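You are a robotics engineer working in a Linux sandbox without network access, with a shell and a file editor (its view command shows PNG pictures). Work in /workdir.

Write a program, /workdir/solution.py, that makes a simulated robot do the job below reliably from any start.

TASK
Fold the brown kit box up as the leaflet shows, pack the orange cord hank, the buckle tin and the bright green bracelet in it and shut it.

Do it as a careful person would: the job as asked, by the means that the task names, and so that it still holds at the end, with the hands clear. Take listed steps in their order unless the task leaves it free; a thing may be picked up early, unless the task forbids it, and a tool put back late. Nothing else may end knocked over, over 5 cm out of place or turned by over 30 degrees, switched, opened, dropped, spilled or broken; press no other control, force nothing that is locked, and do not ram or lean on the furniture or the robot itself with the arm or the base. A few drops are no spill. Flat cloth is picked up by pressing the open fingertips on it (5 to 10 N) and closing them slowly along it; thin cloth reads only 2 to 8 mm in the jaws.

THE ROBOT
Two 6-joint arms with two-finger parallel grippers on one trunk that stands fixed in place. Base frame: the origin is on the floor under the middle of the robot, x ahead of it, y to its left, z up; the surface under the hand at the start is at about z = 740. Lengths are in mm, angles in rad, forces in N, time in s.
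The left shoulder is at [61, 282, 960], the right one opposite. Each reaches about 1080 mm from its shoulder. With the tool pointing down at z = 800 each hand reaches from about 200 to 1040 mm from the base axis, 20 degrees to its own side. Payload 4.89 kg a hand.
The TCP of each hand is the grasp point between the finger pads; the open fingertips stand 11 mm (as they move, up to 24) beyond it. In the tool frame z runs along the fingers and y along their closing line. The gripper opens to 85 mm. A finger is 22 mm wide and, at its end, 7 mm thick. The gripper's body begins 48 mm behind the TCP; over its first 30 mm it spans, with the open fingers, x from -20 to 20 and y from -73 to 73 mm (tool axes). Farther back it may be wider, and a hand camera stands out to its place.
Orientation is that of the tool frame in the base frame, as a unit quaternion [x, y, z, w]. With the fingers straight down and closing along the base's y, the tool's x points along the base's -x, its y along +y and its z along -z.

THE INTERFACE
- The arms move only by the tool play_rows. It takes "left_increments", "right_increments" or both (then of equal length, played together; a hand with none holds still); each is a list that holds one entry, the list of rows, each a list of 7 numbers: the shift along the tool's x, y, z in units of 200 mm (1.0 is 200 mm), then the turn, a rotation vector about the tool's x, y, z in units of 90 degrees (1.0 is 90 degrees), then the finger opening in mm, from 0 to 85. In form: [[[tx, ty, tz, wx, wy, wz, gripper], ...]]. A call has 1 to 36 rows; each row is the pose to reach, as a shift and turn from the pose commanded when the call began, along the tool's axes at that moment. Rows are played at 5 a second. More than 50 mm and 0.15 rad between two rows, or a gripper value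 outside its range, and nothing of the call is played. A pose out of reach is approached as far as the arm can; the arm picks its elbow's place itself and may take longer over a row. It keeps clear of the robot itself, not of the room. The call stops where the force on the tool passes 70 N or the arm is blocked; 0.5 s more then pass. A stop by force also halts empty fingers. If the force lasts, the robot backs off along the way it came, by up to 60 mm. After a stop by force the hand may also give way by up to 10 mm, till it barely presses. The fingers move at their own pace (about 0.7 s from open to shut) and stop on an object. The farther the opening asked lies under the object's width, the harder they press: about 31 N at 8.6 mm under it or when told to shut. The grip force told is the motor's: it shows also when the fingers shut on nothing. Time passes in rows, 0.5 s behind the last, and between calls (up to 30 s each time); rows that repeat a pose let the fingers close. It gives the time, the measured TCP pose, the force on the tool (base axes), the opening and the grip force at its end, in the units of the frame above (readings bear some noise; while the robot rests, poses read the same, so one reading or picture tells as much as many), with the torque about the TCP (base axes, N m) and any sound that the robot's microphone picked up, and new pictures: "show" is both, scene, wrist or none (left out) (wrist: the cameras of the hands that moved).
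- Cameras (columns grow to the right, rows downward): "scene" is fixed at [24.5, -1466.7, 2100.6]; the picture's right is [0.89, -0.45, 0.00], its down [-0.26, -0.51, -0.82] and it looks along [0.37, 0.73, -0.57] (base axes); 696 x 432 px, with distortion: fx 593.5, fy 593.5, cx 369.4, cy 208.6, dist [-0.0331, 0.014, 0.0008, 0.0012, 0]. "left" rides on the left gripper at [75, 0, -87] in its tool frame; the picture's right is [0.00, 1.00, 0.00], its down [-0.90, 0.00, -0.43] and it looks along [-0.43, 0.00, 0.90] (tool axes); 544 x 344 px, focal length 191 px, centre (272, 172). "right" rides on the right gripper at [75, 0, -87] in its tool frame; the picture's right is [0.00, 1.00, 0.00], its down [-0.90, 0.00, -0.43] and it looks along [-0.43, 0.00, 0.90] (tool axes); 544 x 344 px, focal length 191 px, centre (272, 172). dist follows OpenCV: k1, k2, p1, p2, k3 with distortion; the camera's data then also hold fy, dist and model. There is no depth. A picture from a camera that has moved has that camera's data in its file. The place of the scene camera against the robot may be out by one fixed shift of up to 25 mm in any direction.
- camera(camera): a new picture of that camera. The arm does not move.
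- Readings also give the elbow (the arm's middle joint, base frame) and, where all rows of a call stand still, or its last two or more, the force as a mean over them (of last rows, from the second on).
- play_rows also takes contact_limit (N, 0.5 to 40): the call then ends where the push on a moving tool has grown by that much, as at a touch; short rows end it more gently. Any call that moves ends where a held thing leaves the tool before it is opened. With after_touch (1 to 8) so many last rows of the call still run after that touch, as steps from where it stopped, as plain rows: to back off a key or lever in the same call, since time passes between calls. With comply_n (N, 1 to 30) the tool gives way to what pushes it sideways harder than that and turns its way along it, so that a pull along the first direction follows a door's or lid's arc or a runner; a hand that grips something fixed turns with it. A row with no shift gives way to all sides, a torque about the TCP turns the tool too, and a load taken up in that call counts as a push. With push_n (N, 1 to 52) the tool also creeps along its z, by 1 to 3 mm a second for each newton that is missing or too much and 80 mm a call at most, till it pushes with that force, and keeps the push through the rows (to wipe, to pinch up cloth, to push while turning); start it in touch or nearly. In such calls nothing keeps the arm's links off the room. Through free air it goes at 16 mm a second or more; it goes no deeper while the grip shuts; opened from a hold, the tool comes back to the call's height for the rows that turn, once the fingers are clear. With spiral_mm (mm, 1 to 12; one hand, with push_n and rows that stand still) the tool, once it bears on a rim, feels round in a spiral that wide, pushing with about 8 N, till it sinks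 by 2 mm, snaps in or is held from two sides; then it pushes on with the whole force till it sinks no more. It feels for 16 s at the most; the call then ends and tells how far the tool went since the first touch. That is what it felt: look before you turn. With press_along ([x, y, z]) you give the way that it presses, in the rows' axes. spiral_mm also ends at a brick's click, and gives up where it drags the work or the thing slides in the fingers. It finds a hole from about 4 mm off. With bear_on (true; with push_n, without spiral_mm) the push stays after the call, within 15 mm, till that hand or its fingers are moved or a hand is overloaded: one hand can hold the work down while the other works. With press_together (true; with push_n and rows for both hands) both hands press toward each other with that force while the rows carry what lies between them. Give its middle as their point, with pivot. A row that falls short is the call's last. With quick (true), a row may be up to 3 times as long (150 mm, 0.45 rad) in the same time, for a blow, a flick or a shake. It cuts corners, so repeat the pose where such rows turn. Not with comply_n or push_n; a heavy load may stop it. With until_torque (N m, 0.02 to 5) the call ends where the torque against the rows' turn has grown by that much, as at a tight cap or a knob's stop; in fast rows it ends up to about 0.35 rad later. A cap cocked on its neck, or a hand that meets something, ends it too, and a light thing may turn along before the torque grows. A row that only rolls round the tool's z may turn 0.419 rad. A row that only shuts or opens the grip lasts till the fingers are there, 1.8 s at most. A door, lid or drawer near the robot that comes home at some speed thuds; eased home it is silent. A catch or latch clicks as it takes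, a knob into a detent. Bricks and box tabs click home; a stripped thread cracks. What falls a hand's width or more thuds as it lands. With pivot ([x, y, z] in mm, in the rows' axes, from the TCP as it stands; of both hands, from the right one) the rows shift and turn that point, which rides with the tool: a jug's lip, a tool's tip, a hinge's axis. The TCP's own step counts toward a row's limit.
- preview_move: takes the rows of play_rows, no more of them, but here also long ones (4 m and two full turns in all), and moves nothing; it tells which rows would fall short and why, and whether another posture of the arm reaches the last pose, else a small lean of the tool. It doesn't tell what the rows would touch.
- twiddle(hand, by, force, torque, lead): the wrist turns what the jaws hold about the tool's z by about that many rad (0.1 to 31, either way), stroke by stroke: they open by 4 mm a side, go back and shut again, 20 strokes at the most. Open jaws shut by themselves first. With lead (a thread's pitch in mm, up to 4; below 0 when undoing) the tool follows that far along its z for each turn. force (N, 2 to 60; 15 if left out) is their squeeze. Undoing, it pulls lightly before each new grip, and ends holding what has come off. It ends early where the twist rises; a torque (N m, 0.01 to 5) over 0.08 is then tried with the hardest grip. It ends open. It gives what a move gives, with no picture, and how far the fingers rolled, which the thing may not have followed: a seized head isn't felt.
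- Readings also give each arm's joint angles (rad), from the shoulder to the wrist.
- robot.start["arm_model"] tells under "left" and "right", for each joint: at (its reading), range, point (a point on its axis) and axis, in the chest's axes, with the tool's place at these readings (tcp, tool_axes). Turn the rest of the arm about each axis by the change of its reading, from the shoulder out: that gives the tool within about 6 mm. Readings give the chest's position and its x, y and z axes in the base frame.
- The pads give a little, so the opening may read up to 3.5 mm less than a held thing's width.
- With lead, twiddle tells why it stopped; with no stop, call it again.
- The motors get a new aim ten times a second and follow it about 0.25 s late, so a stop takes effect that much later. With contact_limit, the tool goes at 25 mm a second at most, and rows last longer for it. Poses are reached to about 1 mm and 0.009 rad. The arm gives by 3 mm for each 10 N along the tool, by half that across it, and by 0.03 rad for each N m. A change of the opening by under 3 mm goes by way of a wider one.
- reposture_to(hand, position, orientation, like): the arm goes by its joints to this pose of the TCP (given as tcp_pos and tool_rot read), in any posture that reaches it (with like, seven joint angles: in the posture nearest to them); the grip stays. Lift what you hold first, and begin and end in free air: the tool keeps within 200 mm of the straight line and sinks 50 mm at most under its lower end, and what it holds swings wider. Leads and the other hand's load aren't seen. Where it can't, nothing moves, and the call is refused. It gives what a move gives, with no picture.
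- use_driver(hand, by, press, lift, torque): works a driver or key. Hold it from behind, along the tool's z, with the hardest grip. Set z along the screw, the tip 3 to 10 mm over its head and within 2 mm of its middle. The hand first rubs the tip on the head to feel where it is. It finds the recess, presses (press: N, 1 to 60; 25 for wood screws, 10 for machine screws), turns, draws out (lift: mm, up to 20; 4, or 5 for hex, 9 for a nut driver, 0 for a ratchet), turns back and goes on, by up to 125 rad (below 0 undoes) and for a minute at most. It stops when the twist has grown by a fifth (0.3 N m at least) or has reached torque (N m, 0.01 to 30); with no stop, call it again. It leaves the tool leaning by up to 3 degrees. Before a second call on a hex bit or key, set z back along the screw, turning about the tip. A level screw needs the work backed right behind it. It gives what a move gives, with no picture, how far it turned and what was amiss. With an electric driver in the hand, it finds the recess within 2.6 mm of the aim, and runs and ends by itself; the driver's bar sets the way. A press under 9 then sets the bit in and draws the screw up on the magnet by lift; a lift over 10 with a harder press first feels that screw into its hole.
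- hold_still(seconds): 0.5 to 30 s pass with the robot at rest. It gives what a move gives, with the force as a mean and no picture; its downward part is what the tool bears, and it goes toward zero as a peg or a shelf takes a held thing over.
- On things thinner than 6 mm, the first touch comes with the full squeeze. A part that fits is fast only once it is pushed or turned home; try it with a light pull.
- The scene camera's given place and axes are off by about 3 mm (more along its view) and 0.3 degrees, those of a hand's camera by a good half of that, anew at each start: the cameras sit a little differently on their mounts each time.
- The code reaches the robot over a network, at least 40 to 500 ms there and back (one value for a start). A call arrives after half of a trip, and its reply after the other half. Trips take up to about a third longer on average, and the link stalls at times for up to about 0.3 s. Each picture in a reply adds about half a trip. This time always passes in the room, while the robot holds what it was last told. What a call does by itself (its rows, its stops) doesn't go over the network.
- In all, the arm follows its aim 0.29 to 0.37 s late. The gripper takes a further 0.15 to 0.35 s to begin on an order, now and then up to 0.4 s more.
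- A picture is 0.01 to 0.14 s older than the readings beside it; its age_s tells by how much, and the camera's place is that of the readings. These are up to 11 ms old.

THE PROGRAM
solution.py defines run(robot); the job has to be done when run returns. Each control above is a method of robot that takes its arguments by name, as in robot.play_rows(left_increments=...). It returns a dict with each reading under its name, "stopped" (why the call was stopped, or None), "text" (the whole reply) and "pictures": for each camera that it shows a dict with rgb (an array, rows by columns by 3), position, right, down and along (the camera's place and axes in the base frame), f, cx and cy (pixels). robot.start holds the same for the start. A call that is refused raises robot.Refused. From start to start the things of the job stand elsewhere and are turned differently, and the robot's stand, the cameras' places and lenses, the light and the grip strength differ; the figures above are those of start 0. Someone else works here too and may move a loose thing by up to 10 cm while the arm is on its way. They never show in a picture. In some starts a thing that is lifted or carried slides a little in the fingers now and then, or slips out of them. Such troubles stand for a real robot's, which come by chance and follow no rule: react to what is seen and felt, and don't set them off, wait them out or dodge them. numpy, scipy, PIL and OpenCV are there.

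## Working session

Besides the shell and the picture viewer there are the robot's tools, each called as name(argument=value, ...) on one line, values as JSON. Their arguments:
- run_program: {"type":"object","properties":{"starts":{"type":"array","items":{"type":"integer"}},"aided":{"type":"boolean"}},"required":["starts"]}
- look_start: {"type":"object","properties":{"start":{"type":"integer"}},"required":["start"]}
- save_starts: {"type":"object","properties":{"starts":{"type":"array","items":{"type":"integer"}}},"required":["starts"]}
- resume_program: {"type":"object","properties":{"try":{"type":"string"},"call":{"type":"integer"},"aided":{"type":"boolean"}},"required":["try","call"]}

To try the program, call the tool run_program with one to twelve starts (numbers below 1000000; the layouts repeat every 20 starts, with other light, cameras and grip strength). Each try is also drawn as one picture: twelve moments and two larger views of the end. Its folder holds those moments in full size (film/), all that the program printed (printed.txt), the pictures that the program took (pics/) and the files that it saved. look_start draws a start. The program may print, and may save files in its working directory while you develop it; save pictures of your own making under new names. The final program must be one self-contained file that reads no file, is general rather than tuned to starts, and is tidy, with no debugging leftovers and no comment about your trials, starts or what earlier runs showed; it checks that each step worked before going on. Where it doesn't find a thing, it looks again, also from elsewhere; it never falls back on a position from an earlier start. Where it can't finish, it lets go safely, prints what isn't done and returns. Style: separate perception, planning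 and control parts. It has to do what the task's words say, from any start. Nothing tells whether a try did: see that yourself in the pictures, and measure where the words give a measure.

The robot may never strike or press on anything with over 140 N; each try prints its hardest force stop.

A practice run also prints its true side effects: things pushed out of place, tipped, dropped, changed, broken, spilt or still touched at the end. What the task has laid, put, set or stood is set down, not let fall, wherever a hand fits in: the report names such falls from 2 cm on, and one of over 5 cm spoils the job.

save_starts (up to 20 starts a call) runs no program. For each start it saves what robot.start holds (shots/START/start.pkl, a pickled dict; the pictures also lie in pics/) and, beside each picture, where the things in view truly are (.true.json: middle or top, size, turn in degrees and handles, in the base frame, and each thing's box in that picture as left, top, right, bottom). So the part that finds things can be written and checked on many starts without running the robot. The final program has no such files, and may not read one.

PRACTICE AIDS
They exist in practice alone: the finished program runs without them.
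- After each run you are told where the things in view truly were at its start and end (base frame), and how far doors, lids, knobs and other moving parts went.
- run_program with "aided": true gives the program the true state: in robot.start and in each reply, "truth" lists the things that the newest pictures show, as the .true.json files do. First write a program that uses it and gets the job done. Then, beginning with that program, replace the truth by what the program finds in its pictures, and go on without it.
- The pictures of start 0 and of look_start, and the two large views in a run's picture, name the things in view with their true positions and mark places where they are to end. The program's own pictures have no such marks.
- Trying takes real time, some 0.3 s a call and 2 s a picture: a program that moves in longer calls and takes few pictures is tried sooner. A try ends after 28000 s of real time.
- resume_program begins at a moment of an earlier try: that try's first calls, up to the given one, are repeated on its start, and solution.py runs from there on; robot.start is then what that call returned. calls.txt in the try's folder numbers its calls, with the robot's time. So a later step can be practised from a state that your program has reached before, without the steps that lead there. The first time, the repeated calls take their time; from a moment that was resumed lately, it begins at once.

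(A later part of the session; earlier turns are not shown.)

```bash
cd /workdir && cat src/s2_planning.py
```

```text
# ======================================================================================
# Planning: where to work, how to grasp, and the fingers' paths
# ======================================================================================

GIVE = 0.45             # how far the arm yields, mm per N
GRIP_HEIGHT = 4.5       # of the fingertips over what a gripped thing lies on
PLACES = {'bracelet': (30.0, -4.0), 'tin': (-42.0, -8.0), 'hank': (0.0, 49.0)}      # in the box, in packing order
WORK_AREAS = ((175, -190, 315), (40, -330, 350))    # half width, least and greatest v that the hands need
BLANK_AREA = (140, -185, 312)

# A panel that is folded on its own: where along its crease it is caught and where pressed over,
# how far over (card springs back), at what radius, and the angles between which it should then rest.
Fold = namedtuple('Fold', 'name caught pressed over radius least rest')
SIDES = [Fold(side_name(su), 30, 40, 152, 36, 80, 90) for su in (NEAR, FAR)]
LID_FOLDS = [*(Fold(wing_name(su), 205, 220, 160, 30, 85, 94) for su in (NEAR, FAR)),
             Fold('flap', 0, 0, 105, 30, 45, 60)]
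Grasp = namedtuple('Grasp', 'hand pose heading lean sway')


class Reach:
    """Tells which poses an arm can take without stretching out or meeting the wall that
    stands behind the table's left end."""
    ELBOW, FOREARM_END = 3, 4

    def __init__(self, start, table):
        self.model, self.table = start['arm_model'], table
        self.chest, self.chest_axes = np.array(start['chest position']), np.array(start['chest axes']).T

    def chain(self, hand, angles):
        """The TCP, the tool's axes, and the joints' points and axes at these joint angles."""
        model, R, shift, points, axes = self.model[hand], self.chest_axes, self.chest, [], []
        for point, axis, at, angle in zip(model['point'], model['axis'], model['at'], angles):
            points.append(R @ point + shift)
            axes.append(R @ axis)
            turn = rotation(axes[-1], np.degrees(angle - at))
            R, shift = turn @ R, turn @ (shift - points[-1]) + points[-1]
        return R @ model['tcp'] + shift, R @ np.transpose(model['tool_axes']), np.array(points), np.array(axes)

    def allows(self, hand, pose):
        angles, limits = np.array(self.model[hand]['at']), np.array(self.model[hand]['range'])
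        limits[self.ELBOW, 0], limits[-1] = 0.3, (-np.inf, np.inf)
        worst = np.inf
        for _ in range(60):
            p, R, points, axes = self.chain(hand, angles)
            error = np.concatenate([(pose.p - p) / 300, Rot.from_matrix(pose.R @ R.T).as_rotvec()])
            size = np.linalg.norm(error)
            if size < 2e-3:
                return abs(wrap(np.degrees(angles[-1]))) < 160 and points[self.FOREARM_END, 1] < self.table.left_end - 30
            if size > 0.99 * worst:
                break
            worst, slopes = size, np.vstack([np.cross(axes, p - points).T / 300, axes.T])
            step = slopes.T @ np.linalg.solve(slopes @ slopes.T + 1e-3 * np.eye(6), error)
            angles = np.clip(angles + step * min(1, 0.4 / np.abs(step).max()), *limits.T)
        return False

    def first(self, hand, poses):
        """The first of these poses that the arm can take, else the last."""
        return next((pose for pose in poses if self.allows(hand, pose)), poses[-1])


def viewpoint(target, height, heading=180.0, lean=0.0, sway=0.0):
    """Shut fingers, with the camera `height` over `target` and seeing it clear of them."""
    R = tool_axes(heading, lean, sway)
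    sight = R @ [-sind(8), 0, cosd(8)]
    return Pose(target + sight * height / sight[2] - R @ CAMERA, R)


def overview(hand, table_z):
    return Pose.at_tip(np.array([600, 230 * SIDE[hand], table_z + 430]), tool_axes(180, 15))


def work_place(table, box):
    """Where both arms reach all round the box: across the robot's front, close to it."""
    origin = [max(678, table.near_edge + 74), min(0, table.left_end - 535), table.z]
    return Box(origin, 90 * box.flip, box.folds)


def slide_steps(box, goal, count=16):
    return [Box(box.origin + (goal.origin - box.origin) * part, box.heading + wrap(goal.heading - box.heading) * part)
            for part in np.linspace(0, 1, count + 1)]


def in_the_way(centre, radius, box, home):
    """Whether a thing here would be met by the hands at work, or by the blank as it slides home."""
    def meets(place, half_width, least, greatest):
        u, v, _ = place.local(centre)
        return np.hypot(max(abs(u) - half_width, 0), max(least - v, v - greatest, 0)) < radius

    return (any(meets(home, *area) for area in WORK_AREAS)
            or any(meets(place, *BLANK_AREA) for place in slide_steps(box, home, 6)))


def obstacles(table, box, things):
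    """Points that the gripper has to keep clear of."""
    points = [edge_points(box)[0][0], *(table.clutter + UP * z for z in (10, 50, 90))]
    for thing in things:
        kind = KINDS[thing.name]
        points.append([thing.centre + UP * kind.height + towards(thing.heading) * kind.length / 2 * cosd(a)
                       + towards(thing.heading + 90) * kind.width / 2 * sind(a) for a in range(0, 360, 20)])
    return np.vstack(points)


def intrusion(pose, points):
    """How deep the deepest of these points lies in the gripper or its camera; below 0 if none does."""
    x, y, z = ((points - pose.p) @ pose.R).T
    depth = tip_reach(pose.grip) - z
    half_x = np.interp(depth, [44, 45, 87, 88], [HALF_X, 20, 20, 40])
    half_y = np.minimum(pose.grip / 2 + np.interp(depth, [0, 37, 50, 87], [HALF_Y, 14, 32, 62]), 75)
    body = np.min([depth, half_x - np.abs(x), half_y - np.abs(y)], axis=0)
    camera = np.min([CAMERA[2] + 18 - z, 28 - np.abs(x - CAMERA[0]), 28 - np.abs(y)], axis=0)
    return max(body.max(), camera.max())


def gripping_pose(name, centre, heading, lean, sway, opening):
    """The tool around a thing that lies at `centre`, its fingers as low as they may go."""
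    kind, R = KINDS[name], tool_axes(heading, lean, sway)
    low = max(GRIP_HEIGHT, 2 + HALF_X * abs(R[2, 0]) + (opening / 2 + 2) * abs(R[2, 1]))
    tip = centre + UP * kind.height / 2 + R[:, 2] * (low - kind.height / 2) / R[2, 2]
    return Pose(tip - tip_reach(kind.width) * R[:, 2], R, opening)


def plan_grasp(thing, reach, points):
    """The most upright grasp that an arm reaches and that leaves room round the gripper."""
    kind = KINDS[thing.name]
    if thing.name == 'hank':
        headings = [(thing.heading + end + off, abs(off)) for end in (0, 180) for off in (0, -15, 15, -30, 30)]
    else:
        headings = [(heading, 0) for heading in range(0, 360, 15)]
    options = sorted(
        (abs(lean) + 0.5 * max(lean, 0) + 2.5 * abs(sway) + 0.7 * off + 0.02 * abs(wrap(heading - 180)), heading, lean, sway)
        for (heading, off), lean, sway in itertools.product(headings, range(-40, 41, 10), (0, -8, 8, -16, 16)))
    hand = 'left' if thing.centre[1] > 0 else 'right'
    across_it = kind.width if thing.name == 'hank' else kind.length
    for spare, room in ((22, 8), (10, 0), (8, -6)):
        for _, heading, lean, sway in options:
            pose = gripping_pose(thing.name, thing.centre, heading, lean, sway, min(85, across_it + spare))
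            if intrusion(pose, points) < -room and reach.allows(hand, pose):
                return Grasp(hand, pose, heading, lean, sway)
    raise Setback(f'the {thing.name} lies where no hand can take it')


def parking_spot(thing, grasp, reach, table, box, home, others):
    """The nearest free place that is out of the way and from which the thing is taken up upright."""
    radius = KINDS[thing.name].length / 2
    spots = [np.array([x, y * SIDE[grasp.hand], table.z]) for x in range(640, 980, 20) for y in range(120, 520, 20)]
    for gap, spot in itertools.product((45, 20), sorted(spots, key=lambda spot: np.linalg.norm(spot - thing.centre))):
        clear = (table.margin(spot) > radius + gap and not in_the_way(spot, radius + gap / 3, box, home)
                 and np.all(np.linalg.norm(table.clutter - spot, axis=1) > radius + gap + 20)
                 and all(np.linalg.norm(other.centre - spot) > radius + gap + KINDS[other.name].length / 2 for other in others))
        if clear and all(reach.allows(grasp.hand, gripping_pose(thing.name, spot + shift, heading, lean, sway, 0))
                         for shift, heading, lean, sway in (([0, 0, 0], *grasp[2:]), ([15, 15, 0], 180, 0, 0))):
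            return spot
    raise Setback(f'there is no free place for the {thing.name}')


def carry_route(box, start, end):
    """Points for a carried thing's underside: low over the table, round the raised lid on its far
    side, and over the walls."""
    over, low, outside = RIM + 8, 30.0, 200.0
    (u0, v0, _), (u1, v1, _) = box.local(start), box.local(end)
    lifted = box.point(u0, v0, over if abs(u0) < 160 and -140 < v0 < 240 else low)
    if v0 < -140:
        return [lifted, box.point(u1, -140, low), box.point(u1, -140, over), box.point(u1, v1, over)]
    if abs(u0) < 90 and abs(v0) < 75:
        return [lifted, box.point(u1, v1, over)]
    height = lifted[2] - box.origin[2]
    return [lifted, box.point(outside, v0, height), box.point(outside, v1, height),
            box.point(outside, v1, over), box.point(u1, v1, over)]


def lies_packed(box, thing):
    """Whether the thing lies within the walls and clear of where the wings and the flap come down."""
    kind, (u, v, _), turn = KINDS[thing.name], box.local(thing.centre), thing.heading - box.heading
    half_u = np.hypot(kind.length * sind(turn), kind.width * cosd(turn)) / 2
    half_v = np.hypot(kind.length * cosd(turn), kind.width * sind(turn)) / 2
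    return abs(u) + half_u < 77 and -53 < v - half_v and v + half_v < 77


def pressing(pose, force):
    return pose.moved(-UP * GIVE * force)


def holder(box, hand, v, z=CARD, lean=35.0, sway=0.0):
    """Shut fingers that lean away from the other hand, their lower edge on the box's middle line."""
    toward = 1 if hand == box.front_hand else -1
    R = box.tool(90 * toward, -lean, sway * toward)
    return Pose.at_tip(box.point(0, v, z) + HALF_X * R[:, 0] + UP * HALF_Y * abs(R[2, 1]), R)


def pusher(box, v, z, lean):
    """The front hand's shut fingers, their leading edge at (v, z)."""
    R = box.tool(90, -lean)
    return Pose.at_tip(box.point(0, v, z) - HALF_X * R[:, 0], R)


def straddle(box, first, second):
    """Open fingers on the box's middle line with their tips at two points (v, z), the lesser v first."""
    first, second = np.array(first, float), np.array(second, float)
    R = box.tool(180, 0, heading_of(second - first))
    return Pose.at_tip(box.point(0, *(first + second) / 2), R, np.linalg.norm(second - first))


class Crease:
    """A crease whose panel lay flat, worked at one place `along` it; `length` is the card beyond it."""

    def __init__(self, box, name, along=0.0, length=None):
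        panel = PANELS[name]
        self.box, self.heading, self.out = box, panel.out, box.axes @ towards(panel.out)
        self.hinge = box.point(*((panel.hinge[0], along) if panel.hinge[0] else panel.hinge), CARD / 2)
        self.length = length or np.max((np.array(panel.outline) - panel.hinge) @ towards(panel.out)[:2])

    def point(self, radius, angle, off=CARD / 2):
        """A point `radius` along the panel folded by `angle`, `off` outside its middle plane."""
        return (self.hinge + self.out * (radius * cosd(angle) + off * sind(angle))
                + UP * (radius * sind(angle) - off * cosd(angle)))

    def finger(self, contact, lean=0.0):
        """Shut fingers, camera outward, with their leading edge at `contact`."""
        R = self.box.tool(self.heading, lean)
        return Pose.at_tip(contact + HALF_X * R[:, 0], R)

    def lifting(self, bite, below, angles):
        """The fingers, pushed `bite` into the cut edge, take it round the crease."""
        return [self.finger(self.point(self.length - bite, angle) - UP * below) for angle in angles]

    def pushing_over(self, start, over, radius):
        """The fingers get under a panel that rests at `start` and press it over to `over`."""
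        if start < 45:
            path = [self.finger(self.point(self.length + 8, 0, -3))]
            for angle in np.linspace(start, 72, 5):
                contact = self.point(self.length, angle) - UP * (self.length * sind(72) - 0.62 * radius)
                path.append(self.finger(np.maximum(contact, [-np.inf, -np.inf, self.box.origin[2] + 4])))
        else:
            path = [self.finger(self.point(radius + 6, 30))]
        return path + [self.finger(self.point(np.interp(angle, [90, 130], [0.65 * radius, radius]), angle))
                       for angle in (90, *np.linspace(105, over, 7))]

    def letting_up(self, over, radius):
        path = [self.finger(self.point(radius, angle)) for angle in np.linspace(over, min(over, 110), 4)]
        clear = self.finger(self.point(radius + 5, 45, CARD))
        return path + [clear, clear.moved(UP * 60)]


def ear_sweep(box, su, sv):
    """The shut fingers come from outside and swing an ear in, round its upright crease."""
    outward = 15 if su == FAR else 22
    path = []
    for angle in (-55, *np.linspace(-45, 85, 10)):
        radius, z = np.interp(angle, [-45, 20], [38, 40]), np.interp(angle, [40, 100], [12, 24])
        off = CARD / 2 + HALF_X * abs(sind(angle)) + HALF_Y * abs(cosd(angle))
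        tip = box.point(su * (87 - radius * sind(angle) + off * cosd(angle)),
                        sv * (73.3 + radius * cosd(angle) + off * sind(angle)), z)
        path.append(Pose.at_tip(tip, box.tool(90 * sv, 0, -su * sv * np.interp(angle, [40, 85], [outward, 0]))))
    return path


def ear_pinch(box, su, sv, gap):
    """Two paths: the fingers open astride the side wall, then squeeze the ear toward it to `gap`."""
    def inner_pad(u, v, z, opening):
        return Pose.at_tip(box.point(su * (u + opening / 2), sv * v, z), box.tool(90 * sv), opening)

    astride = [inner_pad(48, 89, 24, opening) for opening in (20, 40, 62, 62, 62)]
    astride += [inner_pad(50, 70, 30, 62), inner_pad(52, 48, 30, 62)]
    squeeze = [inner_pad(np.interp(opening, [gap, 35, 62], [87.5 - gap, 56, 52]), 48, 26, opening)
               for opening in (50, 35, 22, gap)]
    return astride, squeeze


def rolling_paths(box):
    """Three paths. The open fingers push the front wall up and, turning upright, roll the inner
    wall over it; then they squeeze the two together while rising."""
    def on_inner_wall(angle, radius):
        return np.array([-69.7, 48.5]) + radius * np.array([sind(angle), cosd(angle)]) + CARD / 2 * towards(180 - angle)[:2]

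    def low_down(upper, opening):
        return straddle(box, upper - opening * towards(44)[:2], upper)

    lower, upper = np.array([-82, 27]), np.array([-45, 62.5])
    push = [low_down(np.array([-190, 30]), 22), low_down(np.array([-140, 40]), 30)]
    push += [straddle(box, lower + shift, upper + shift) for shift in ([-50, -10], [-20, -4], [0, 0])]
    roll = [straddle(box, outer, on_inner_wall(angle, radius))
            for outer, angle, radius in (((-80, 24), 90, 32), ((-79, 18), 120, 33), ((-79, 12), 140, 36))]
    roll.append(straddle(box, (-78, 11), (-48, 11)))
    squeeze = [straddle(box, (-78, z), (-78 + max(opening, 10), z)).gripping(opening)
               for opening, z in ((24, 11.5), (18, 13), (12, 15), (0, 18), (0, 22), (0, 26))]
    return push, roll, squeeze


def on_lid(back_wall, lid, radius, off=CARD / 2):
    """The (v, z) of a point `radius` along the lid's outside, at these folds."""
    slope = back_wall + lid
    return ([76.5, CARD / 2] + 47.2 * towards(back_wall)[:2] + radius * towards(slope)[:2] + off * towards(slope - 90)[:2])


def lid_end(box):
    return on_lid(box.folds['back wall'], box.folds['lid'], 142.9, 0)


def flap_pinch(box, back_wall, opening, out=0.0):
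    """The fingers round the standing flap, with the back wall folded this far."""
    R = box.tool(180, 0, back_wall / 2)
    return Pose.at_tip(box.point(0, *on_lid(back_wall, box.folds['lid'], 142.9, 0)) - (13 + out) * R[:, 2], R, opening)


def lid_bending_paths(box):
    """Two paths: from behind, the shut fingers push the back wall upright and bend the lid
    forward; then they let it spring back."""
    crease = Crease(box, 'back wall')
    push = [crease.finger(box.point(0, 280, 200)), crease.finger(box.point(0, 262, 75), 15),
            crease.finger(box.point(0, 232, 70), 32)]
    push += [crease.finger(crease.point(168, angle), np.interp(angle, [55, 88], [35, 15])) for angle in np.linspace(30, 88, 8)]
    push += [crease.finger(box.point(0, *on_lid(90, lid, 115)), 15) for lid in (15, 30, 46)]
    return push, [crease.finger(box.point(0, v, z), 15) for v, z in ((70, 160), (150, 150), (235, 130), (235, 230))]


def lid_approach(box):
    """The open fingers come from behind: the upper one for the lid, the lower for the back wall."""
    return [straddle(box, (v, z), np.array([v, z]) + opening * towards(-slant)[:2]) for v, z, opening, slant in (
        (245, 230, 60, 0), (240, 110, 60, 15), (195, 72, 62, 38), (150, 78, 64, 48), (115, 88, 66, 52), (85, 93, 70, 56))]


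def lid_straddle(box, lid, radius=68.0, lower=(76.5, 38.0)):
    """One finger keeps the back wall upright while the other bends the lid to this angle."""
    return straddle(box, on_lid(90, lid, radius), lower)
```

```bash
cd /workdir && cat src/s3_control.py src/z_debug.py
```

```text
# ======================================================================================
# Control: moving the arms
# ======================================================================================

class Stopped(Setback):
    """A move that ended early: the tool met something, or lost what it carried."""


class Arms:
    """Plays paths of absolute poses, and keeps track of what was commanded."""
    ROWS = 36

    def __init__(self, robot):
        self.robot = robot
        self.last = robot.hold_still(seconds=0.5)
        self.aim = {hand: self.measured(hand).gripping(np.clip(self.width(hand), 0, 85)) for hand in HANDS}

    def measured(self, hand):
        return Pose(self.last[hand + '_tcp_pos'], Rot.from_quat(self.last[hand + '_tool_rot']).as_matrix())

    def force(self, hand):
        return np.array(self.last.get(hand + '_mean force') or self.last[hand + '_wrist_force'])

    def width(self, hand):
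        return self.last[hand + '_gripper_width']

    def wait(self, seconds):
        self.last = self.robot.hold_still(seconds=seconds)

    def _rows(self, hand, path, step, turn):
        rows, a = [], self.aim[hand]
        for b in path:
            spin = Rot.from_matrix(a.R.T @ b.R).as_rotvec()
            count = max(1, int(np.ceil(max(np.linalg.norm(b.p - a.p) / step, np.linalg.norm(spin) / turn) - 1e-6)))
            rows += [Pose(a.p + (b.p - a.p) * part, a.R @ Rot.from_rotvec(spin * part).as_matrix(), b.grip)
                     for part in np.linspace(0, 1, count + 1)[1:]]
            a = b
        return rows

    def _send(self, rows, **options):
        for hand, poses in rows.items():
            a = self.aim[hand]
            options[hand + '_increments'] = [[
                [*(a.R.T @ (b.p - a.p) / 200).tolist(),
                 *(Rot.from_matrix(a.R.T @ b.R).as_rotvec() / (np.pi / 2)).tolist(), b.grip] for b in poses]]
        self.last = self.robot.play_rows(**options)
        stopped = self.last['stopped']
        if stopped:
            self.wait(0.8)
        for hand in HANDS:
            aim, now = rows[hand][-1] if hand in rows else self.aim[hand], self.measured(hand)
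            fell_short = np.linalg.norm(now.p - aim.p) > 6 + 1.5 * GIVE * np.linalg.norm(self.force(hand))
            self.aim[hand] = now.gripping(aim.grip) if stopped or fell_short else aim
        return stopped

    def play(self, paths, step=40.0, turn=0.14, rest=0, touch=None, carrying=False):
        """Moves each hand in `paths` through its poses, by `step` mm and `turn` rad a row at most,
        and stays for `rest` rows. Returns whether a touch of `touch` N ended it. Card that slips
        past the fingers stops a call too; unless something is being carried, the move goes on."""
        rows = {hand: self._rows(hand, path, step, turn) for hand, path in paths.items()}
        count = max(map(len, rows.values())) + rest
        rows = {hand: poses + poses[-1:] * (count - len(poses)) for hand, poses in rows.items()}
        idle = {hand: self.aim[hand] for hand in HANDS if hand not in rows}
        options = {'contact_limit': touch} if touch else {}
        for _ in range(count // self.ROWS + 12):
            stopped = self._send({hand: poses[:self.ROWS] for hand, poses in rows.items()}, **options)
            if stopped and (carrying or 'left the tool' not in stopped):
                if idle:
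                    self._send({hand: self._rows(hand, [pose, pose], 25.0, 0.14) for hand, pose in idle.items()})
                if touch and 'as was asked' in stopped:
                    return True
                raise Stopped(stopped)
            row = re.search(r'row (\d+)', stopped or '')
            done = max(1, int(row.group(1)) - 1) if row else 1 if stopped else self.ROWS
            rows = {hand: poses[done:] or (poses[-1:] if stopped else []) for hand, poses in rows.items()}
            count = max(map(len, rows.values()))
            if not count:
                return False
            if stopped:
                rows.update({hand: [pose] * count for hand, pose in idle.items()})
            bridges = {hand: self._rows(hand, poses[:1], 25.0 if hand in idle else min(45.0, 2 * step), 0.14)
                       for hand, poses in rows.items()}
            longest = max(map(len, bridges.values()))
            rows = {hand: bridge + bridge[-1:] * (longest - len(bridge)) + rows[hand][1:] for hand, bridge in bridges.items()}
        raise Stopped('the move was stopped again and again')

    def move(self, hand, *path, **options):
        return self.play({hand: path}, **options)

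    def grip(self, hand, opening, rest=4):
        self.move(hand, self.aim[hand].gripping(opening), rest=rest)

    def bear(self, hands, force):
        """Shifts the hands until each presses straight down with this force."""
        for _ in range(2):
            errors = {hand: self.force(hand) - UP * force for hand in hands}
            if max(map(np.linalg.norm, errors.values())) < 3:
                break
            self.play({hand: [self.aim[hand].moved(np.clip(0.85 * GIVE * error, -6, 6))]
                       for hand, error in errors.items()}, step=4, rest=2)

    def press(self, poses, force):
        """From just above, presses the fingers on what lies at these poses."""
        self.play({hand: [pose.moved(UP * 3), pressing(pose, force)] for hand, pose in poses.items()}, step=4, rest=2)

    @staticmethod
    def _roll(hand, pose):
        """The heading back along the arm (the middle of the wrist's range), and the camera's from it."""
        reach = pose.p[:2] - 150 * pose.R[:2, 2] - [60, 420 * SIDE[hand]]
        back = heading_of(reach) + 180 + SIDE[hand] * np.degrees(np.arcsin(min(1, 130 / np.linalg.norm(reach))))
        upright = Rot.align_vectors([-UP], [pose.R[:, 2]])[0].apply(pose.R[:, 0])
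        return back, wrap(heading_of(upright) - back)

    def _route(self, hand, goal, height):
        a = self.aim[hand].moved(UP * max(0.0, height - self.aim[hand].tip[2]))
        b = goal.moved(UP * max(0.0, height - goal.tip[2]))
        (back_a, roll_a), (back_b, roll_b) = self._roll(hand, a), self._roll(hand, b)
        if abs(roll_a - roll_b) < 150:
            return [a, b, goal]
        heading = back_a + wrap(back_b - back_a) / 2 + (roll_a + roll_b) / 2
        return [a, Pose.at_tip((a.tip + b.tip) / 2, tool_axes(heading), goal.grip), b, goal]

    def travel(self, goals, height):
        """Through free air: up till the fingertips are at `height`, across while turning the way
        that the wrist allows, and down."""
        self.play({hand: self._route(hand, goal, height) for hand, goal in goals.items()})
        missed = {hand: [goal] for hand, goal in goals.items() if np.linalg.norm(self.measured(hand).p - goal.p) > 2.5}
        if missed:
            self.aim.update({hand: self.measured(hand).gripping(goals[hand].grip) for hand in missed})
            self.play(missed)




# ---- DEV ONLY ----
import time as _time, traceback as _tb, pickle as _pk
np.set_printoptions(precision=1, suppress=True, linewidth=200)
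class D:
    T = {}; now = {}; n = 0; log = []; clock = 0; pics = 0
_NAMES = {'hank': 'orange cord hank', 'tin': 'buckle tin', 'bracelet': 'bright green bracelet'}
def _p(*a): print(f'#{D.n} {D.clock:.0f}s', *a)
def _sh(k): return ''.join(w[0] for w in k.split()) if len(k.split()) > 1 else k
def _ang(): return ' '.join(f"{_sh(k)}={t['now']:.0f}" for k, t in sorted(D.now.items()) if 'now' in t and abs(t['now']) > 2)
class _Robot:
    def __init__(self, robot): self._r = robot; self.start = robot.start; self.Refused = robot.Refused
    def __getattr__(self, k):
        def call(**a):
            o = getattr(self._r, k)(**a); D.n += 1; D.clock = o.get('clock', D.clock)
            if o.get('truth'):
                D.now = {t['name'].replace('brown kit box ', '').replace('brown kit box', 'box'): t for t in o['truth']}; D.T.update(D.now)
            if k == 'camera': D.log.append(dict(n=D.n, cam=a['camera'], truth=D.now if o.get('truth') else None))
            head = ' '.join(l for l in o['text'].split('clock:')[0].strip().split('\n') if 'joints allow' not in l) if k == 'play_rows' else ''
            tail = [l for l in o['text'].split('\n') if 'heard' in l]
            st = o.get('stopped') or ''
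            if head or tail or (st and 'as was asked' not in st): _p('>>', head[:150], *tail, st.split(';')[0][11:120])
            return o
        return call
def _wrap(cls, name, after):
    f = getattr(cls, name)
    def g(self, *a, **k):
        try: r = f(self, *a, **k)
        except Setback as e:
            if not hasattr(e, 'told'): e.told = 1; _p('!!', name, e)
            raise
        after(self, r, *a, **k); return r
    setattr(cls, name, g)
_lb = locate_box
def locate_box(views, box, loose=()):
    b, q = _lb(views, box, loose); s = ''
    D.log.append(dict(n=D.n, fit=[v.hand for v in views], guess=(box.origin, box.heading, box.folds), got=(b.origin, b.heading, b.folds), loose=loose, mounts={v.hand: v.mount.copy() for v in views}))
    if 'box' in D.now:
        t = D.now['box']; s = f"err{(b.axes.T @ (b.origin - t['centre']))[:2]} {wrap(b.heading - 90 - t['yaw']):.1f} t{t['tilt']}"
    _p('box', ''.join(v.hand[0] for v in views), b.origin[:2], f'{b.heading:.1f} q{q:.2f}', s, *[f'{_sh(k)}:{b.folds[k]:.0f}' for k in loose], '|' + _ang() if loose else '')
    return b, q
_fo = fold_by_outline
def fold_by_outline(views, box, name, angles):
    a = _fo(views, box, name, angles); _p('ear', _sh(name), a, '|', _ang()); return a
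_ft = find_thing
def find_thing(view, name, z, near=None, **k):
    t = _ft(view, name, z, near, **k); tr = D.now.get(_NAMES[name])
    if near is not None or t is None:
        _p('thing', name, view.hand[0], None if t is None else t.centre[:2], '' if not tr else f"true {tr['centre']} tilt{tr['tilt']}" if t is None else f"err{t.centre[:2] - tr['centre'][:2]} z{tr['centre'][2]:.0f} tilt{tr['tilt']}" + (f" {wrap(t.heading - tr['yaw'], 180):.0f}" if name == 'hank' else ''))
    return t
_wrap(Job, 'survey', lambda j, r: _p('table', j.table.near_edge, j.table.left_end, len(j.table.clutter), {n: t.centre[:2] for n, t in j.things.items()}))
_wrap(Job, 'pick', lambda j, r, name: _p('picked', name, r.hand, np.round(r[2:]), 'w', j.arms.width(r.hand)))
_wrap(Job, 'feel_table', lambda j, r: _p('felt %.2f' % j.table_z))
_wrap(Job, 'calibrate', lambda j, r: _p('calib', j.box.origin, '%.2f' % j.box.heading, *[np.round(m * [1, 1, 1, 10, 10, 10], 1) for m in j.eyes.mounts.values()]))
for _n in ('fold', 'fold_ear', 'roll_front', 'bend_back', 'tuck', 'press_lid', 'put', 'set_down', 'carry'): _wrap(Job, _n, lambda j, r, *a, **k: None)
_run = run
def run(robot):
    try: _run(_Robot(robot))
    except Exception: print(_tb.format_exc()[-1500:])
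    _pk.dump(D.log, open('log.pkl', 'wb')); _p('end', _ang(), 'cpu %.0f' % _time.process_time())
```

```bash
cd /workdir && cat src/s4_job.py
```

```text
# ======================================================================================
# The job, step by step
# ======================================================================================

class Job:
    def __init__(self, robot):
        self.robot, self.arms, self.eyes = robot, Arms(robot), Eyes(robot)
        self.table_z = 740.0        # roughly, until the fingers have felt it
        self.table = self.reach = self.box = None
        self.things = {}
        self.holding = None         # the hand that holds the box down
        self.carried = None         # the grasp, while a thing is in it

    def steps(self):
        return [('finding the box and the things', self.survey),
                ('making room', self.make_room),
                ('laying the blank to hand', self.lay_out),
                ('folding the sides', self.fold_sides),
                ('folding the ears', self.fold_ears),
                ('locking the front wall', self.fold_front),
                ("folding the lid's wings and flap", self.fold_lid),
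                ('raising the back wall', self.raise_back),
                *((f'packing the {name}', lambda name=name: self.pack(name)) for name in PLACES),
                ('checking the contents', self.check_contents),
                ('shutting the lid', self.shut)]

    # ---- shared moves -----------------------------------------------------------------

    def free_hands(self):
        return [hand for hand in HANDS if hand != self.holding]

    def travel(self, goals, clearance=110):
        if self.holding in goals:
            self.holding = None
        self.arms.travel(goals, self.table_z + clearance)

    def stand_back(self, hands=HANDS):
        self.travel({hand: overview(hand, self.table_z) for hand in hands}, 150)

    def draw_back(self, hands):
        """Lets go of any card and backs the hands off along their fingers."""
        for hand in hands:
            if self.arms.width(hand) > 2:
                self.arms.grip(hand, min(85, self.arms.width(hand) + 12))
            aim = self.arms.aim[hand]
            self.arms.move(hand, aim.moved(-70 * aim.R[:, 2]), step=12)

    def persist(self, act, worked, complaint, tries=3):
        """Acts until a look shows that it worked."""
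        for attempt in range(tries):
            try:
                act(attempt)
            except Stopped:
                self.draw_back(self.free_hands())
            if worked():
                return
        raise Setback(complaint)

    # ---- looking ----------------------------------------------------------------------

    def survey(self):
        self.stand_back()
        views = self.eyes.views()
        self.table = Table(views, self.table_z)
        self.reach = Reach(self.robot.start, self.table)
        self.find_box(views, {})
        for name in KINDS:
            seen = [(np.linalg.norm(thing.centre - view.position), thing) for view in views
                    if (thing := find_thing(view, name, self.table_z))]
            if seen:
                self.things[name] = min(seen, key=lambda pair: pair[0])[1]
            else:
                self.search(name)

    def lookouts(self, hand):
        """Places from which this hand sees its half of the table."""
        yield overview(hand, self.table_z)
        for x, y in ((700, 40), (740, 330), (930, 330), (930, 100)):
            target = np.array([x, y * SIDE[hand], self.table_z])
            yield self.reach.first(hand, [viewpoint(target, 380, lean=lean) for lean in (0, 15, 30)])

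    def find_box(self, views, folds, loose=()):
        """Searches these pictures for the box, and if need be takes others from elsewhere."""
        elsewhere = ((hand, pose) for hand in self.free_hands() for pose in self.lookouts(hand))
        while True:
            rough = search_box(views, self.table, folds)
            box, found = locate_box(views, rough, loose) if rough else (None, 0)
            if found > 0.55:
                self.box = box
                return
            hand, pose = next(elsewhere, (None, None))
            if not hand:
                raise Setback('the box is not to be seen as it should be')
            self.travel({hand: pose}, 250)
            views = [self.eyes.view(hand)]
            self.stand_back([hand])

    def observe(self, *loose, hands=None):
        """Measures the box's place and the `loose` folds anew; returns how far it has moved."""
        was, views = self.box, self.eyes.views(hands or self.free_hands())
        self.box, found = locate_box(views, was, loose)
        if found <= 0.55:
            self.find_box(views, was.folds, loose)
        return max(np.linalg.norm(self.box.point(0, v) - was.point(0, v)) for v in (-100, 200))

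    def watch(self, hand, v, clearance=110):
        self.travel({hand: viewpoint(self.box.point(0, v), 330)}, clearance)

    def note(self, thing):
        u, v, _ = self.box.local(thing.centre)
        floor = CARD if abs(u) < 86 and abs(v) < 76 else 0
        self.things[thing.name] = thing._replace(centre=np.array([*thing.centre[:2], self.table_z + floor]))

    def search(self, name):
        """Looks for a thing from one place after another."""
        for hand in sorted(HANDS, key=lambda hand: -SIDE[hand] * (self.things[name].centre[1] if name in self.things else 0)):
            for pose in self.lookouts(hand):
                self.travel({hand: pose}, 250)
                thing = find_thing(self.eyes.view(hand), name, self.table_z)
                if thing:
                    break
            self.stand_back([hand])
            if thing:
                return self.note(thing)
        raise Setback(f'the {name} is not to be found')

    # ---- picking up and setting down --------------------------------------------------

    def others(self, name):
        return [thing for thing in self.things.values() if thing.name != name]

    def pick(self, name):
        """Takes the thing in a hand, after a last look from just above it."""
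        for _ in range(6):
            thing = self.things[name]
            grasp = plan_grasp(thing, self.reach, obstacles(self.table, self.box, self.others(name)))
            hand, back = grasp.hand, -grasp.pose.R[:, 2]
            if self.arms.aim[OTHER[hand]].p[2] < self.table_z + 400:
                self.stand_back([OTHER[hand]])
            hover = grasp.pose.moved(65 * back).gripping(85)
            self.travel({hand: hover}, 150)
            seen = find_thing(self.eyes.view(hand), name, thing.centre[2], near=thing.centre)
            if not seen:
                self.search(name)
                continue
            self.note(seen)
            turn = wrap(seen.heading - thing.heading, 180) if name == 'hank' else 0
            if np.linalg.norm(seen.centre - thing.centre) > 14 or abs(turn) > 14:
                continue
            grasp = grasp._replace(heading=grasp.heading + turn)
            grasp = grasp._replace(pose=gripping_pose(name, self.things[name].centre, *grasp[2:], grasp.pose.grip))
            self.arms.move(hand, grasp.pose.moved(55 * back), rest=2)
            if not self.arms.move(hand, grasp.pose, step=5, touch=10):
                self.arms.grip(hand, 0)
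                if 0.6 * KINDS[name].width < self.arms.width(hand) < min(KINDS[name].length, 1.4 * KINDS[name].width) + 3:
                    self.carried = grasp
                    return grasp
                self.arms.grip(hand, grasp.pose.grip)
            self.arms.move(hand, hover.gripping(grasp.pose.grip), step=20)
        raise Setback(f'the {name} could not be gripped')

    def carry(self, name, points, turn=0.0):
        """Carries the thing's underside through these points, turning it after the first."""
        grasp, start = self.carried, self.things[name].centre
        turns = [rotation(UP, turn if i else 0) for i in range(len(points))]
        self.arms.move(grasp.hand, *(Pose(point + R @ (grasp.pose.p - start), R @ grasp.pose.R)
                                     for point, R in zip(points, turns)), step=20, carrying=True)

    def set_down(self, depth):
        """Lowers the carried thing until it is borne, about `depth` below, and lets it go."""
        hand = self.carried.hand
        above = self.arms.aim[hand]
        if not self.arms.move(hand, above.moved(-UP * (depth - 8)), step=5, touch=6, carrying=True):
            self.arms.move(hand, above.moved(-UP * (depth + 6)), step=1.5, touch=3, carrying=True)
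        self.arms.grip(hand, min(85, self.arms.width(hand) + 9))
        self.carried = None
        aim = self.arms.aim[hand]
        self.arms.move(hand, aim.moved(-70 * aim.R[:, 2]), step=15)

    def put(self, name, place, route, turn=0.0):
        """Carries the thing along `route`, sets it down at `place` and looks where it then lies,
        also if it slipped out on the way."""
        hand = self.carried.hand
        try:
            self.carry(name, route, turn)
            self.set_down(route[-1][2] - place[2])
        except Stopped:
            place = self.arms.measured(hand).tip
            self.let_go()
        self.arms.grip(hand, 85)
        seen = find_thing(self.eyes.view(hand), name, self.table_z, near=place)
        if seen:
            self.note(seen)
        else:
            self.search(name)

    def let_go(self):
        """Ends a carry where it is: what is still in the fingers is set down."""
        hand = self.carried.hand
        self.arms.wait(1.0)
        if self.arms.width(hand) > 8:
            self.set_down(max(10, self.arms.measured(hand).tip[2] - self.table_z))
        else:
            self.carried = None
            self.arms.move(hand, self.arms.aim[hand].moved(UP * 50), step=15)

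    def park(self, name, home):
        """Sets the carried thing down where it is out of the way and easy to take."""
        thing = self.things[name]
        spot = parking_spot(thing, self.carried, self.reach, self.table, self.box, home, self.others(name))
        self.put(name, spot, [thing.centre + UP * 30, spot + UP * 30])

    def make_room(self):
        home = work_place(self.table, self.box)
        for _ in range(8):
            name = next((name for name, thing in self.things.items()
                         if in_the_way(thing.centre, KINDS[name].length / 2, self.box, home)), None)
            if not name:
                return
            self.pick(name)
            self.park(name, home)
        raise Setback('the things could not be moved out of the way')

    # ---- holding and sliding the box --------------------------------------------------

    def lay_out(self):
        """Slides the blank to the work place, then matches the cameras to each other on it."""
        for _ in range(7):
            self.stand_back()
            self.observe()
            home = work_place(self.table, self.box)
            if np.linalg.norm(self.box.origin - home.origin) < 7 and abs(wrap(self.box.heading - home.heading)) < 2.5:
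                return self.calibrate()
            if any(in_the_way(thing.centre, KINDS[name].length / 2, self.box, home) for name, thing in self.things.items()):
                self.make_room()
                self.stand_back()
            self.slide(home)
        raise Setback('the blank would not slide to the work place')

    def slide(self, home):
        """Both hands press on the blank and draw it along."""
        places = {self.box.front_hand: -100, self.box.back_hand: 230}
        sways = {hand: next((sway for sway in (0, 12, 24) if self.reach.allows(
            hand, holder(self.box, hand, v, lean=15, sway=sway).moved(UP * 60))), 36) for hand, v in places.items()}

        def fingers(box):
            return {hand: holder(box, hand, v, lean=15, sway=sways[hand]) for hand, v in places.items()}

        self.travel({hand: pose.moved(UP * 60) for hand, pose in fingers(self.box).items()})
        if self.observe() > 15:
            return
        self.arms.play({hand: [pose.moved(UP * 15)] for hand, pose in fingers(self.box).items()})
        self.arms.press(fingers(self.box), 20)
        self.feel_table()
        steps = [fingers(box) for box in slide_steps(self.box, work_place(self.table, self.box))]
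        self.arms.play({hand: [pressing(step[hand], 20) for step in steps] for hand in HANDS}, rest=2)
        self.arms.play({hand: [steps[-1][hand].moved(UP * 15)] for hand in HANDS}, step=15)
        self.box = home

    def feel_table(self):
        """Takes the table's height from the fingers that press on the flat card."""
        heights = [pose.tip[2] - HALF_X * abs(pose.R[2, 0]) - HALF_Y * abs(pose.R[2, 1]) - CARD + 0.4
                   for hand in HANDS if self.arms.force(hand)[2] > 8 for pose in [self.arms.measured(hand)]]
        if heights:
            self.table_z = self.table.z = self.box.origin[2] = np.mean(heights)

    def calibrate(self):
        views = []
        for heading in (90, 180, 270):
            self.travel({hand: viewpoint(self.box.point(0, v), 280, heading)
                         for hand, v in ((self.box.front_hand, -110), (self.box.back_hand, 230))})
            views += self.eyes.views()
        self.box = fit_edges(views, locate_box(views, self.box)[0], calibrate=True)[0]

    def hold(self, hand, v, force, watch_at, z=CARD, lean=35, clearance=110):
        """One hand holds the box down at `v`, once a look from above shows it still there;
        the other watches."""
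        for _ in range(3):
            self.watch(OTHER[hand], watch_at, clearance)
            self.travel({hand: holder(self.box, hand, v, z, lean).moved(UP * 60)}, clearance)
            if self.observe() < 15:
                break
        pose = holder(self.box, hand, v, z, lean)
        self.arms.move(hand, pose.moved(UP * 15))
        self.arms.press({hand: pose}, force)
        self.arms.bear([hand], force)
        self.holding = hand
        self.observe()

    # ---- folding ----------------------------------------------------------------------

    def catch_edge(self, hand, crease, push, below):
        """Pushes the fingers against a flat panel's cut edge till they hold it by friction, and
        raises it a little. Returns how far they push in, and the panel's angle."""
        edge, angle = crease.point(crease.length, 0) - UP * below, np.degrees(np.arcsin(10 / crease.length))
        for attempt in range(3):
            self.travel({hand: crease.finger(edge + 9 * crease.out + UP * 12)}, 15 if attempt else 110)
            bite = 0.36 * push
            self.arms.move(hand, *(crease.finger(edge + gap * crease.out) for gap in (7, 3, -bite)), step=3, rest=3)
            for _ in range(3):
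                lacking = push - self.arms.force(hand) @ crease.out
                if lacking < 2:
                    break
                bite += min(0.4 * lacking, 3)
                self.arms.move(hand, crease.finger(edge - bite * crease.out), step=3, rest=3)
            self.arms.move(hand, *crease.lifting(bite, below, (angle / 2, angle)), step=2, rest=3)
            if self.arms.force(hand) @ crease.out > 3:
                return bite, angle
        raise Stopped('the edge slipped off the fingers')

    def fold(self, hand, fold, further):
        """Lifts a panel off the table and presses it so far over that it springs back to its place."""
        start, over = self.box.folds[fold.name], fold.over + further
        crease = Crease(self.box, fold.name, fold.pressed)
        if start < 15:
            caught = Crease(self.box, fold.name, fold.caught)
            below = 3.0 if self.table.margin(caught.point(caught.length, 0)) < 1 else 1.5
            bite, angle = self.catch_edge(hand, caught, 15, below)
            self.arms.move(hand, *caught.lifting(bite, below, np.linspace(angle, 58, 9)[1:]))
            self.arms.move(hand, *(caught.finger(caught.point(caught.length + 12, a, 0)) for a in (58, 25)), step=10)
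            path = crease.pushing_over(28, over, fold.radius)
        else:
            path = crease.pushing_over(start, over, fold.radius)
            self.travel({hand: path[0].moved(4 * crease.out)})
        self.arms.move(hand, *path, step=8, rest=1)
        for _ in range(3):
            short = path[-1].p - self.arms.measured(hand).p
            if abs(short[2]) < 0.7:
                break
            self.arms.move(hand, self.arms.aim[hand].moved(1.2 * short), rest=1)
        self.arms.wait(6)
        self.arms.move(hand, *crease.letting_up(over, fold.radius), step=15)
        self.box = self.box.folded({fold.name: fold.rest})

    def fold_each(self, folds, watch_at):
        hand = self.box.back_hand
        for fold in folds:
            def stands():
                self.watch(hand, watch_at)
                self.observe(fold.name)
                return self.box.folds[fold.name] >= fold.least

            self.persist(lambda attempt: self.fold(hand, fold, 4 * attempt), stands, f'the {fold.name} does not stay up')

    def fold_sides(self):
        self.hold(self.box.front_hand, -28, 40, watch_at=150)
        self.fold_each(SIDES, watch_at=150)

    def fold_ear(self, hand, su, sv, gap):
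        """Swings an ear in and squeezes it toward its side wall, so that it springs back square."""
        sweep, (astride, squeeze) = ear_sweep(self.box, su, sv), ear_pinch(self.box, su, sv, gap)
        self.travel({hand: sweep[0]}, 75)
        if self.arms.move(hand, *sweep[1:], step=10, touch=12):
            raise Stopped('the ear did not give way')
        self.arms.move(hand, *astride, step=10)
        self.arms.move(hand, *squeeze, step=4, rest=15)
        self.arms.move(hand, squeeze[-1].moved(UP * 30), squeeze[-1].moved(UP * 100), step=12)

    def fold_ears(self):
        for sv, hand in ((BACK, self.box.back_hand), (FRONT, self.box.front_hand)):
            if sv == FRONT:
                self.hold(self.box.back_hand, 40, 45, watch_at=-150)
            for su in (FAR, NEAR):
                name = ear_name(su, sv)

                def square():
                    angle = fold_by_outline([self.eyes.view(self.holding)], self.box, name, np.arange(-10, 130, 5))
                    self.box = self.box.folded({name: angle})
                    return angle >= 80

                self.persist(lambda attempt: self.fold_ear(hand, su, sv, 14 - 1.5 * attempt), square,
                             f'the {name} does not stay in')

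    def roll_front(self):
        """Raises the front wall, rolls the inner wall over the ears and presses its tabs home."""
        hand, box = self.box.front_hand, self.box
        if box.folds['front wall'] < 12:
            crease = Crease(box, 'front wall', length=98.5)
            bite, angle = self.catch_edge(hand, crease, 14, 1.5)
            self.arms.move(hand, *crease.lifting(bite, 1.5, np.linspace(angle, 55, 9)[1:]),
                           crease.finger(box.point(0, -110, 80)), crease.finger(box.point(0, -78, 78)), step=12, rest=12)
            self.arms.move(hand, crease.finger(box.point(0, -185, 80)), step=25)
        self.box = box.folded({'front wall': 40, 'wall top': 45, 'inner wall': 25})
        push, roll, squeeze = rolling_paths(box)
        self.travel({hand: push[0]}, 80)
        self.arms.move(hand, *push[1:], step=10)
        self.arms.move(hand, *roll, step=4, turn=0.06, rest=2)
        for pose in squeeze:
            self.arms.move(hand, pose, step=1, rest=1)
            together = self.arms.width(hand) < 11
            if together:
                break
        self.arms.grip(hand, 16, rest=2)
        self.arms.grip(hand, 30, rest=3)
        self.arms.move(hand, self.arms.aim[hand].moved(UP * 80))
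        if together:
            top = Pose.at_tip(box.point(0, -71, RIM + 0.5), box.tool(270))
            self.travel({hand: top.moved(UP * 15)})
            self.arms.press({hand: top}, 30)
            self.box = box.folded({'front wall': 90, 'wall top': 90, 'inner wall': 90})

    def fold_front(self):
        def locked():
            rolled = self.box.folds['inner wall'] == 90
            self.watch(self.box.front_hand, -150)
            self.observe('front wall', *(() if rolled else ('wall top', 'inner wall')))
            if rolled and self.box.folds['front wall'] > 80:
                self.box = self.box.folded({'front wall': 90})
                return True
            return False

        self.watch(self.box.front_hand, -150)
        self.observe()
        self.persist(lambda _: self.roll_front(), locked, 'the front wall does not lock')

    def fold_lid(self):
        self.hold(self.box.front_hand, 155, 40, watch_at=310, lean=33, clearance=130)
        self.fold_each(LID_FOLDS, watch_at=310)

    def hold_rim(self):
        self.hold(self.box.front_hand, -75, 30, watch_at=240, z=RIM, clearance=230)

    def bend_back(self):
        """Lifts the lid by its flap till the back wall has stood upright, then bends the lid forward."""
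        hand, box = self.box.back_hand, self.box
        start = box.folds['back wall']
        if start < 30:
            self.travel({hand: flap_pinch(box, start, 56, 40)})
            self.arms.move(hand, flap_pinch(box, start, 56), step=10)
            self.arms.move(hand, flap_pinch(box, start, 30), flap_pinch(box, start, 0), rest=3)
            if self.arms.width(hand) < 2:
                raise Stopped('the flap is not in the fingers')
            self.box = box.folded({'back wall': 45})
            self.arms.move(hand, *(flap_pinch(box, a, 0) for a in np.linspace(start, 90, 17)[1:]), step=12, rest=15)
            self.arms.move(hand, *(flap_pinch(box, a, 0) for a in np.linspace(90, 45, 7)[1:]), step=15)
            if self.arms.width(hand) < 2:
                raise Stopped('the flap slipped out')
            self.arms.move(hand, *[flap_pinch(box, 45, 40)] * 3, flap_pinch(box, 45, 40, 60), step=15)
        push, leave = lid_bending_paths(box)
        self.arms.move(hand, *push[:2])
        self.arms.move(hand, *push[2:], step=12, rest=15)
        self.arms.move(hand, *leave, step=25)
        self.box = box.folded({'back wall': 46, 'lid': 21})

    def raise_back(self):
        def raised():
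            self.stand_back([self.box.back_hand])
            self.observe('back wall', 'lid', hands=HANDS)
            return self.box.folds['back wall'] > 35 and self.box.folds['lid'] > 10

        self.hold_rim()
        self.persist(lambda _: self.bend_back(), raised, 'the back wall does not stay raised')
        self.stand_back()

    # ---- packing ----------------------------------------------------------------------

    def pack(self, name):
        for _ in range(6):
            grasp = self.pick(name)
            turn = wrap(heading_of(self.box.way(-1, 0)) - grasp.heading)
            if grasp.lean or grasp.sway or abs(turn) > 130:
                self.park(name, self.box)
                continue
            self.observe(hands=[OTHER[grasp.hand]])
            place = self.box.point(*PLACES[name], CARD)
            self.put(name, place, carry_route(self.box, self.things[name].centre, place), turn)
            self.stand_back([grasp.hand])
            self.observe()
            if lies_packed(self.box, self.things[name]):
                return
        raise Setback(f'the {name} does not lie in the box as it should')

    def check_contents(self):
        hand = self.box.front_hand
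        for _ in range(3):
            self.watch(hand, -15, 230)
            view = self.eyes.view(hand)
            self.stand_back([hand])
            seen = {name: find_thing(view, name, self.table_z + CARD, near=self.box.origin) for name in PLACES}
            missing = [name for name, thing in seen.items() if not (thing and lies_packed(self.box, thing))]
            if not missing:
                return
            for name in missing:
                self.search(name)
                if not lies_packed(self.box, self.things[name]):
                    self.pack(name)

    # ---- shutting ---------------------------------------------------------------------

    def tuck(self):
        """The back hand bends the lid down while the front hand guides the flap in behind the wall."""
        self.hold_rim()
        box, move = self.box, self.arms.move
        front, back = box.front_hand, box.back_hand
        approach = lid_approach(box)
        self.travel({back: approach[0]}, 230)
        move(back, *approach[1:3], turn=0.1)
        move(back, *approach[3:], step=10, turn=0.08)
        move(back, lid_straddle(box, 25, 50, (90, 32)), lid_straddle(box, 40, 50, (78.5, 28)),
             lid_straddle(box, 51, 53, (78.5, 29)), step=7, turn=0.06, rest=2)
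        self.holding = None
        move(front, holder(box, front, -75, RIM + 4), *(pusher(box, v, z, 35) for v, z in ((-92, 70), (-98, 55), (-95, 34))), step=14)
        move(front, pusher(box, -78, 32, 35), step=4, rest=1)
        move(back, lid_straddle(box, 58, 60, (77.5, 38)), lid_straddle(box, 68), step=4, turn=0.05, rest=2)
        move(front, pusher(box, -81, 45, 25), *(pusher(box, v, z, 15) for v, z in ((-83, 66), (-72, 62), (-60, 58))), step=3, rest=2)
        move(back, lid_straddle(box, 73), lid_straddle(box, 78), step=2, turn=0.03, rest=2)
        move(front, pusher(box, -95, 62, 20), step=5, rest=1)
        move(back, lid_straddle(box, 82), step=2, turn=0.03, rest=1)

    def press_lid(self):
        box, front = self.box, self.box.front_hand
        self.travel({front: pusher(box, -28, 88, 20)}, 100)
        self.arms.move(front, pusher(box, -28, 55, 20), step=2, rest=25)
        self.arms.move(box.back_hand, self.arms.aim[box.back_hand].moved(box.way(0, 60, 80)), step=10)
        self.arms.move(front, pusher(box, -28, 75, 20), pusher(box, -120, 140, 28), step=6)

    def shut(self):
        def close(_):
            if lid_end(self.box)[1] > 80:
                self.tuck()
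            self.box = self.box.folded({'back wall': 89, 'lid': 90, 'flap': 90})
            self.press_lid()

        def is_shut():
            self.stand_back([self.box.back_hand])
            self.travel({self.box.front_hand: viewpoint(self.box.point(0, -40, 25), 220, lean=35)}, 230)
            self.arms.wait(5)
            self.observe('back wall', 'lid', 'flap')
            self.stand_back()
            return lid_end(self.box)[1] < RIM + 8

        self.persist(close, is_shut, 'the lid does not stay shut', tries=4)

    def give_up(self):
        """Sets down what is carried and takes the hands clear."""
        if self.carried:
            self.let_go()
        self.draw_back([hand for hand in HANDS if self.arms.aim[hand].p[2] < self.table_z + 200])
        self.stand_back()


def run(robot):
    job = Job(robot)
    steps = job.steps()
    for number, (what, step) in enumerate(steps):
        try:
            step()
        except (Setback, robot.Refused) as reason:
            print(f'Stopped while {what}: {reason}. Not done:', ', '.join(name for name, _ in steps[number:]))
            try:
                job.give_up()
            except (Setback, robot.Refused) as reason:
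                print(f'The hands could not be taken clear: {reason}')
            return
    print('The box is folded, packed and shut.')
```

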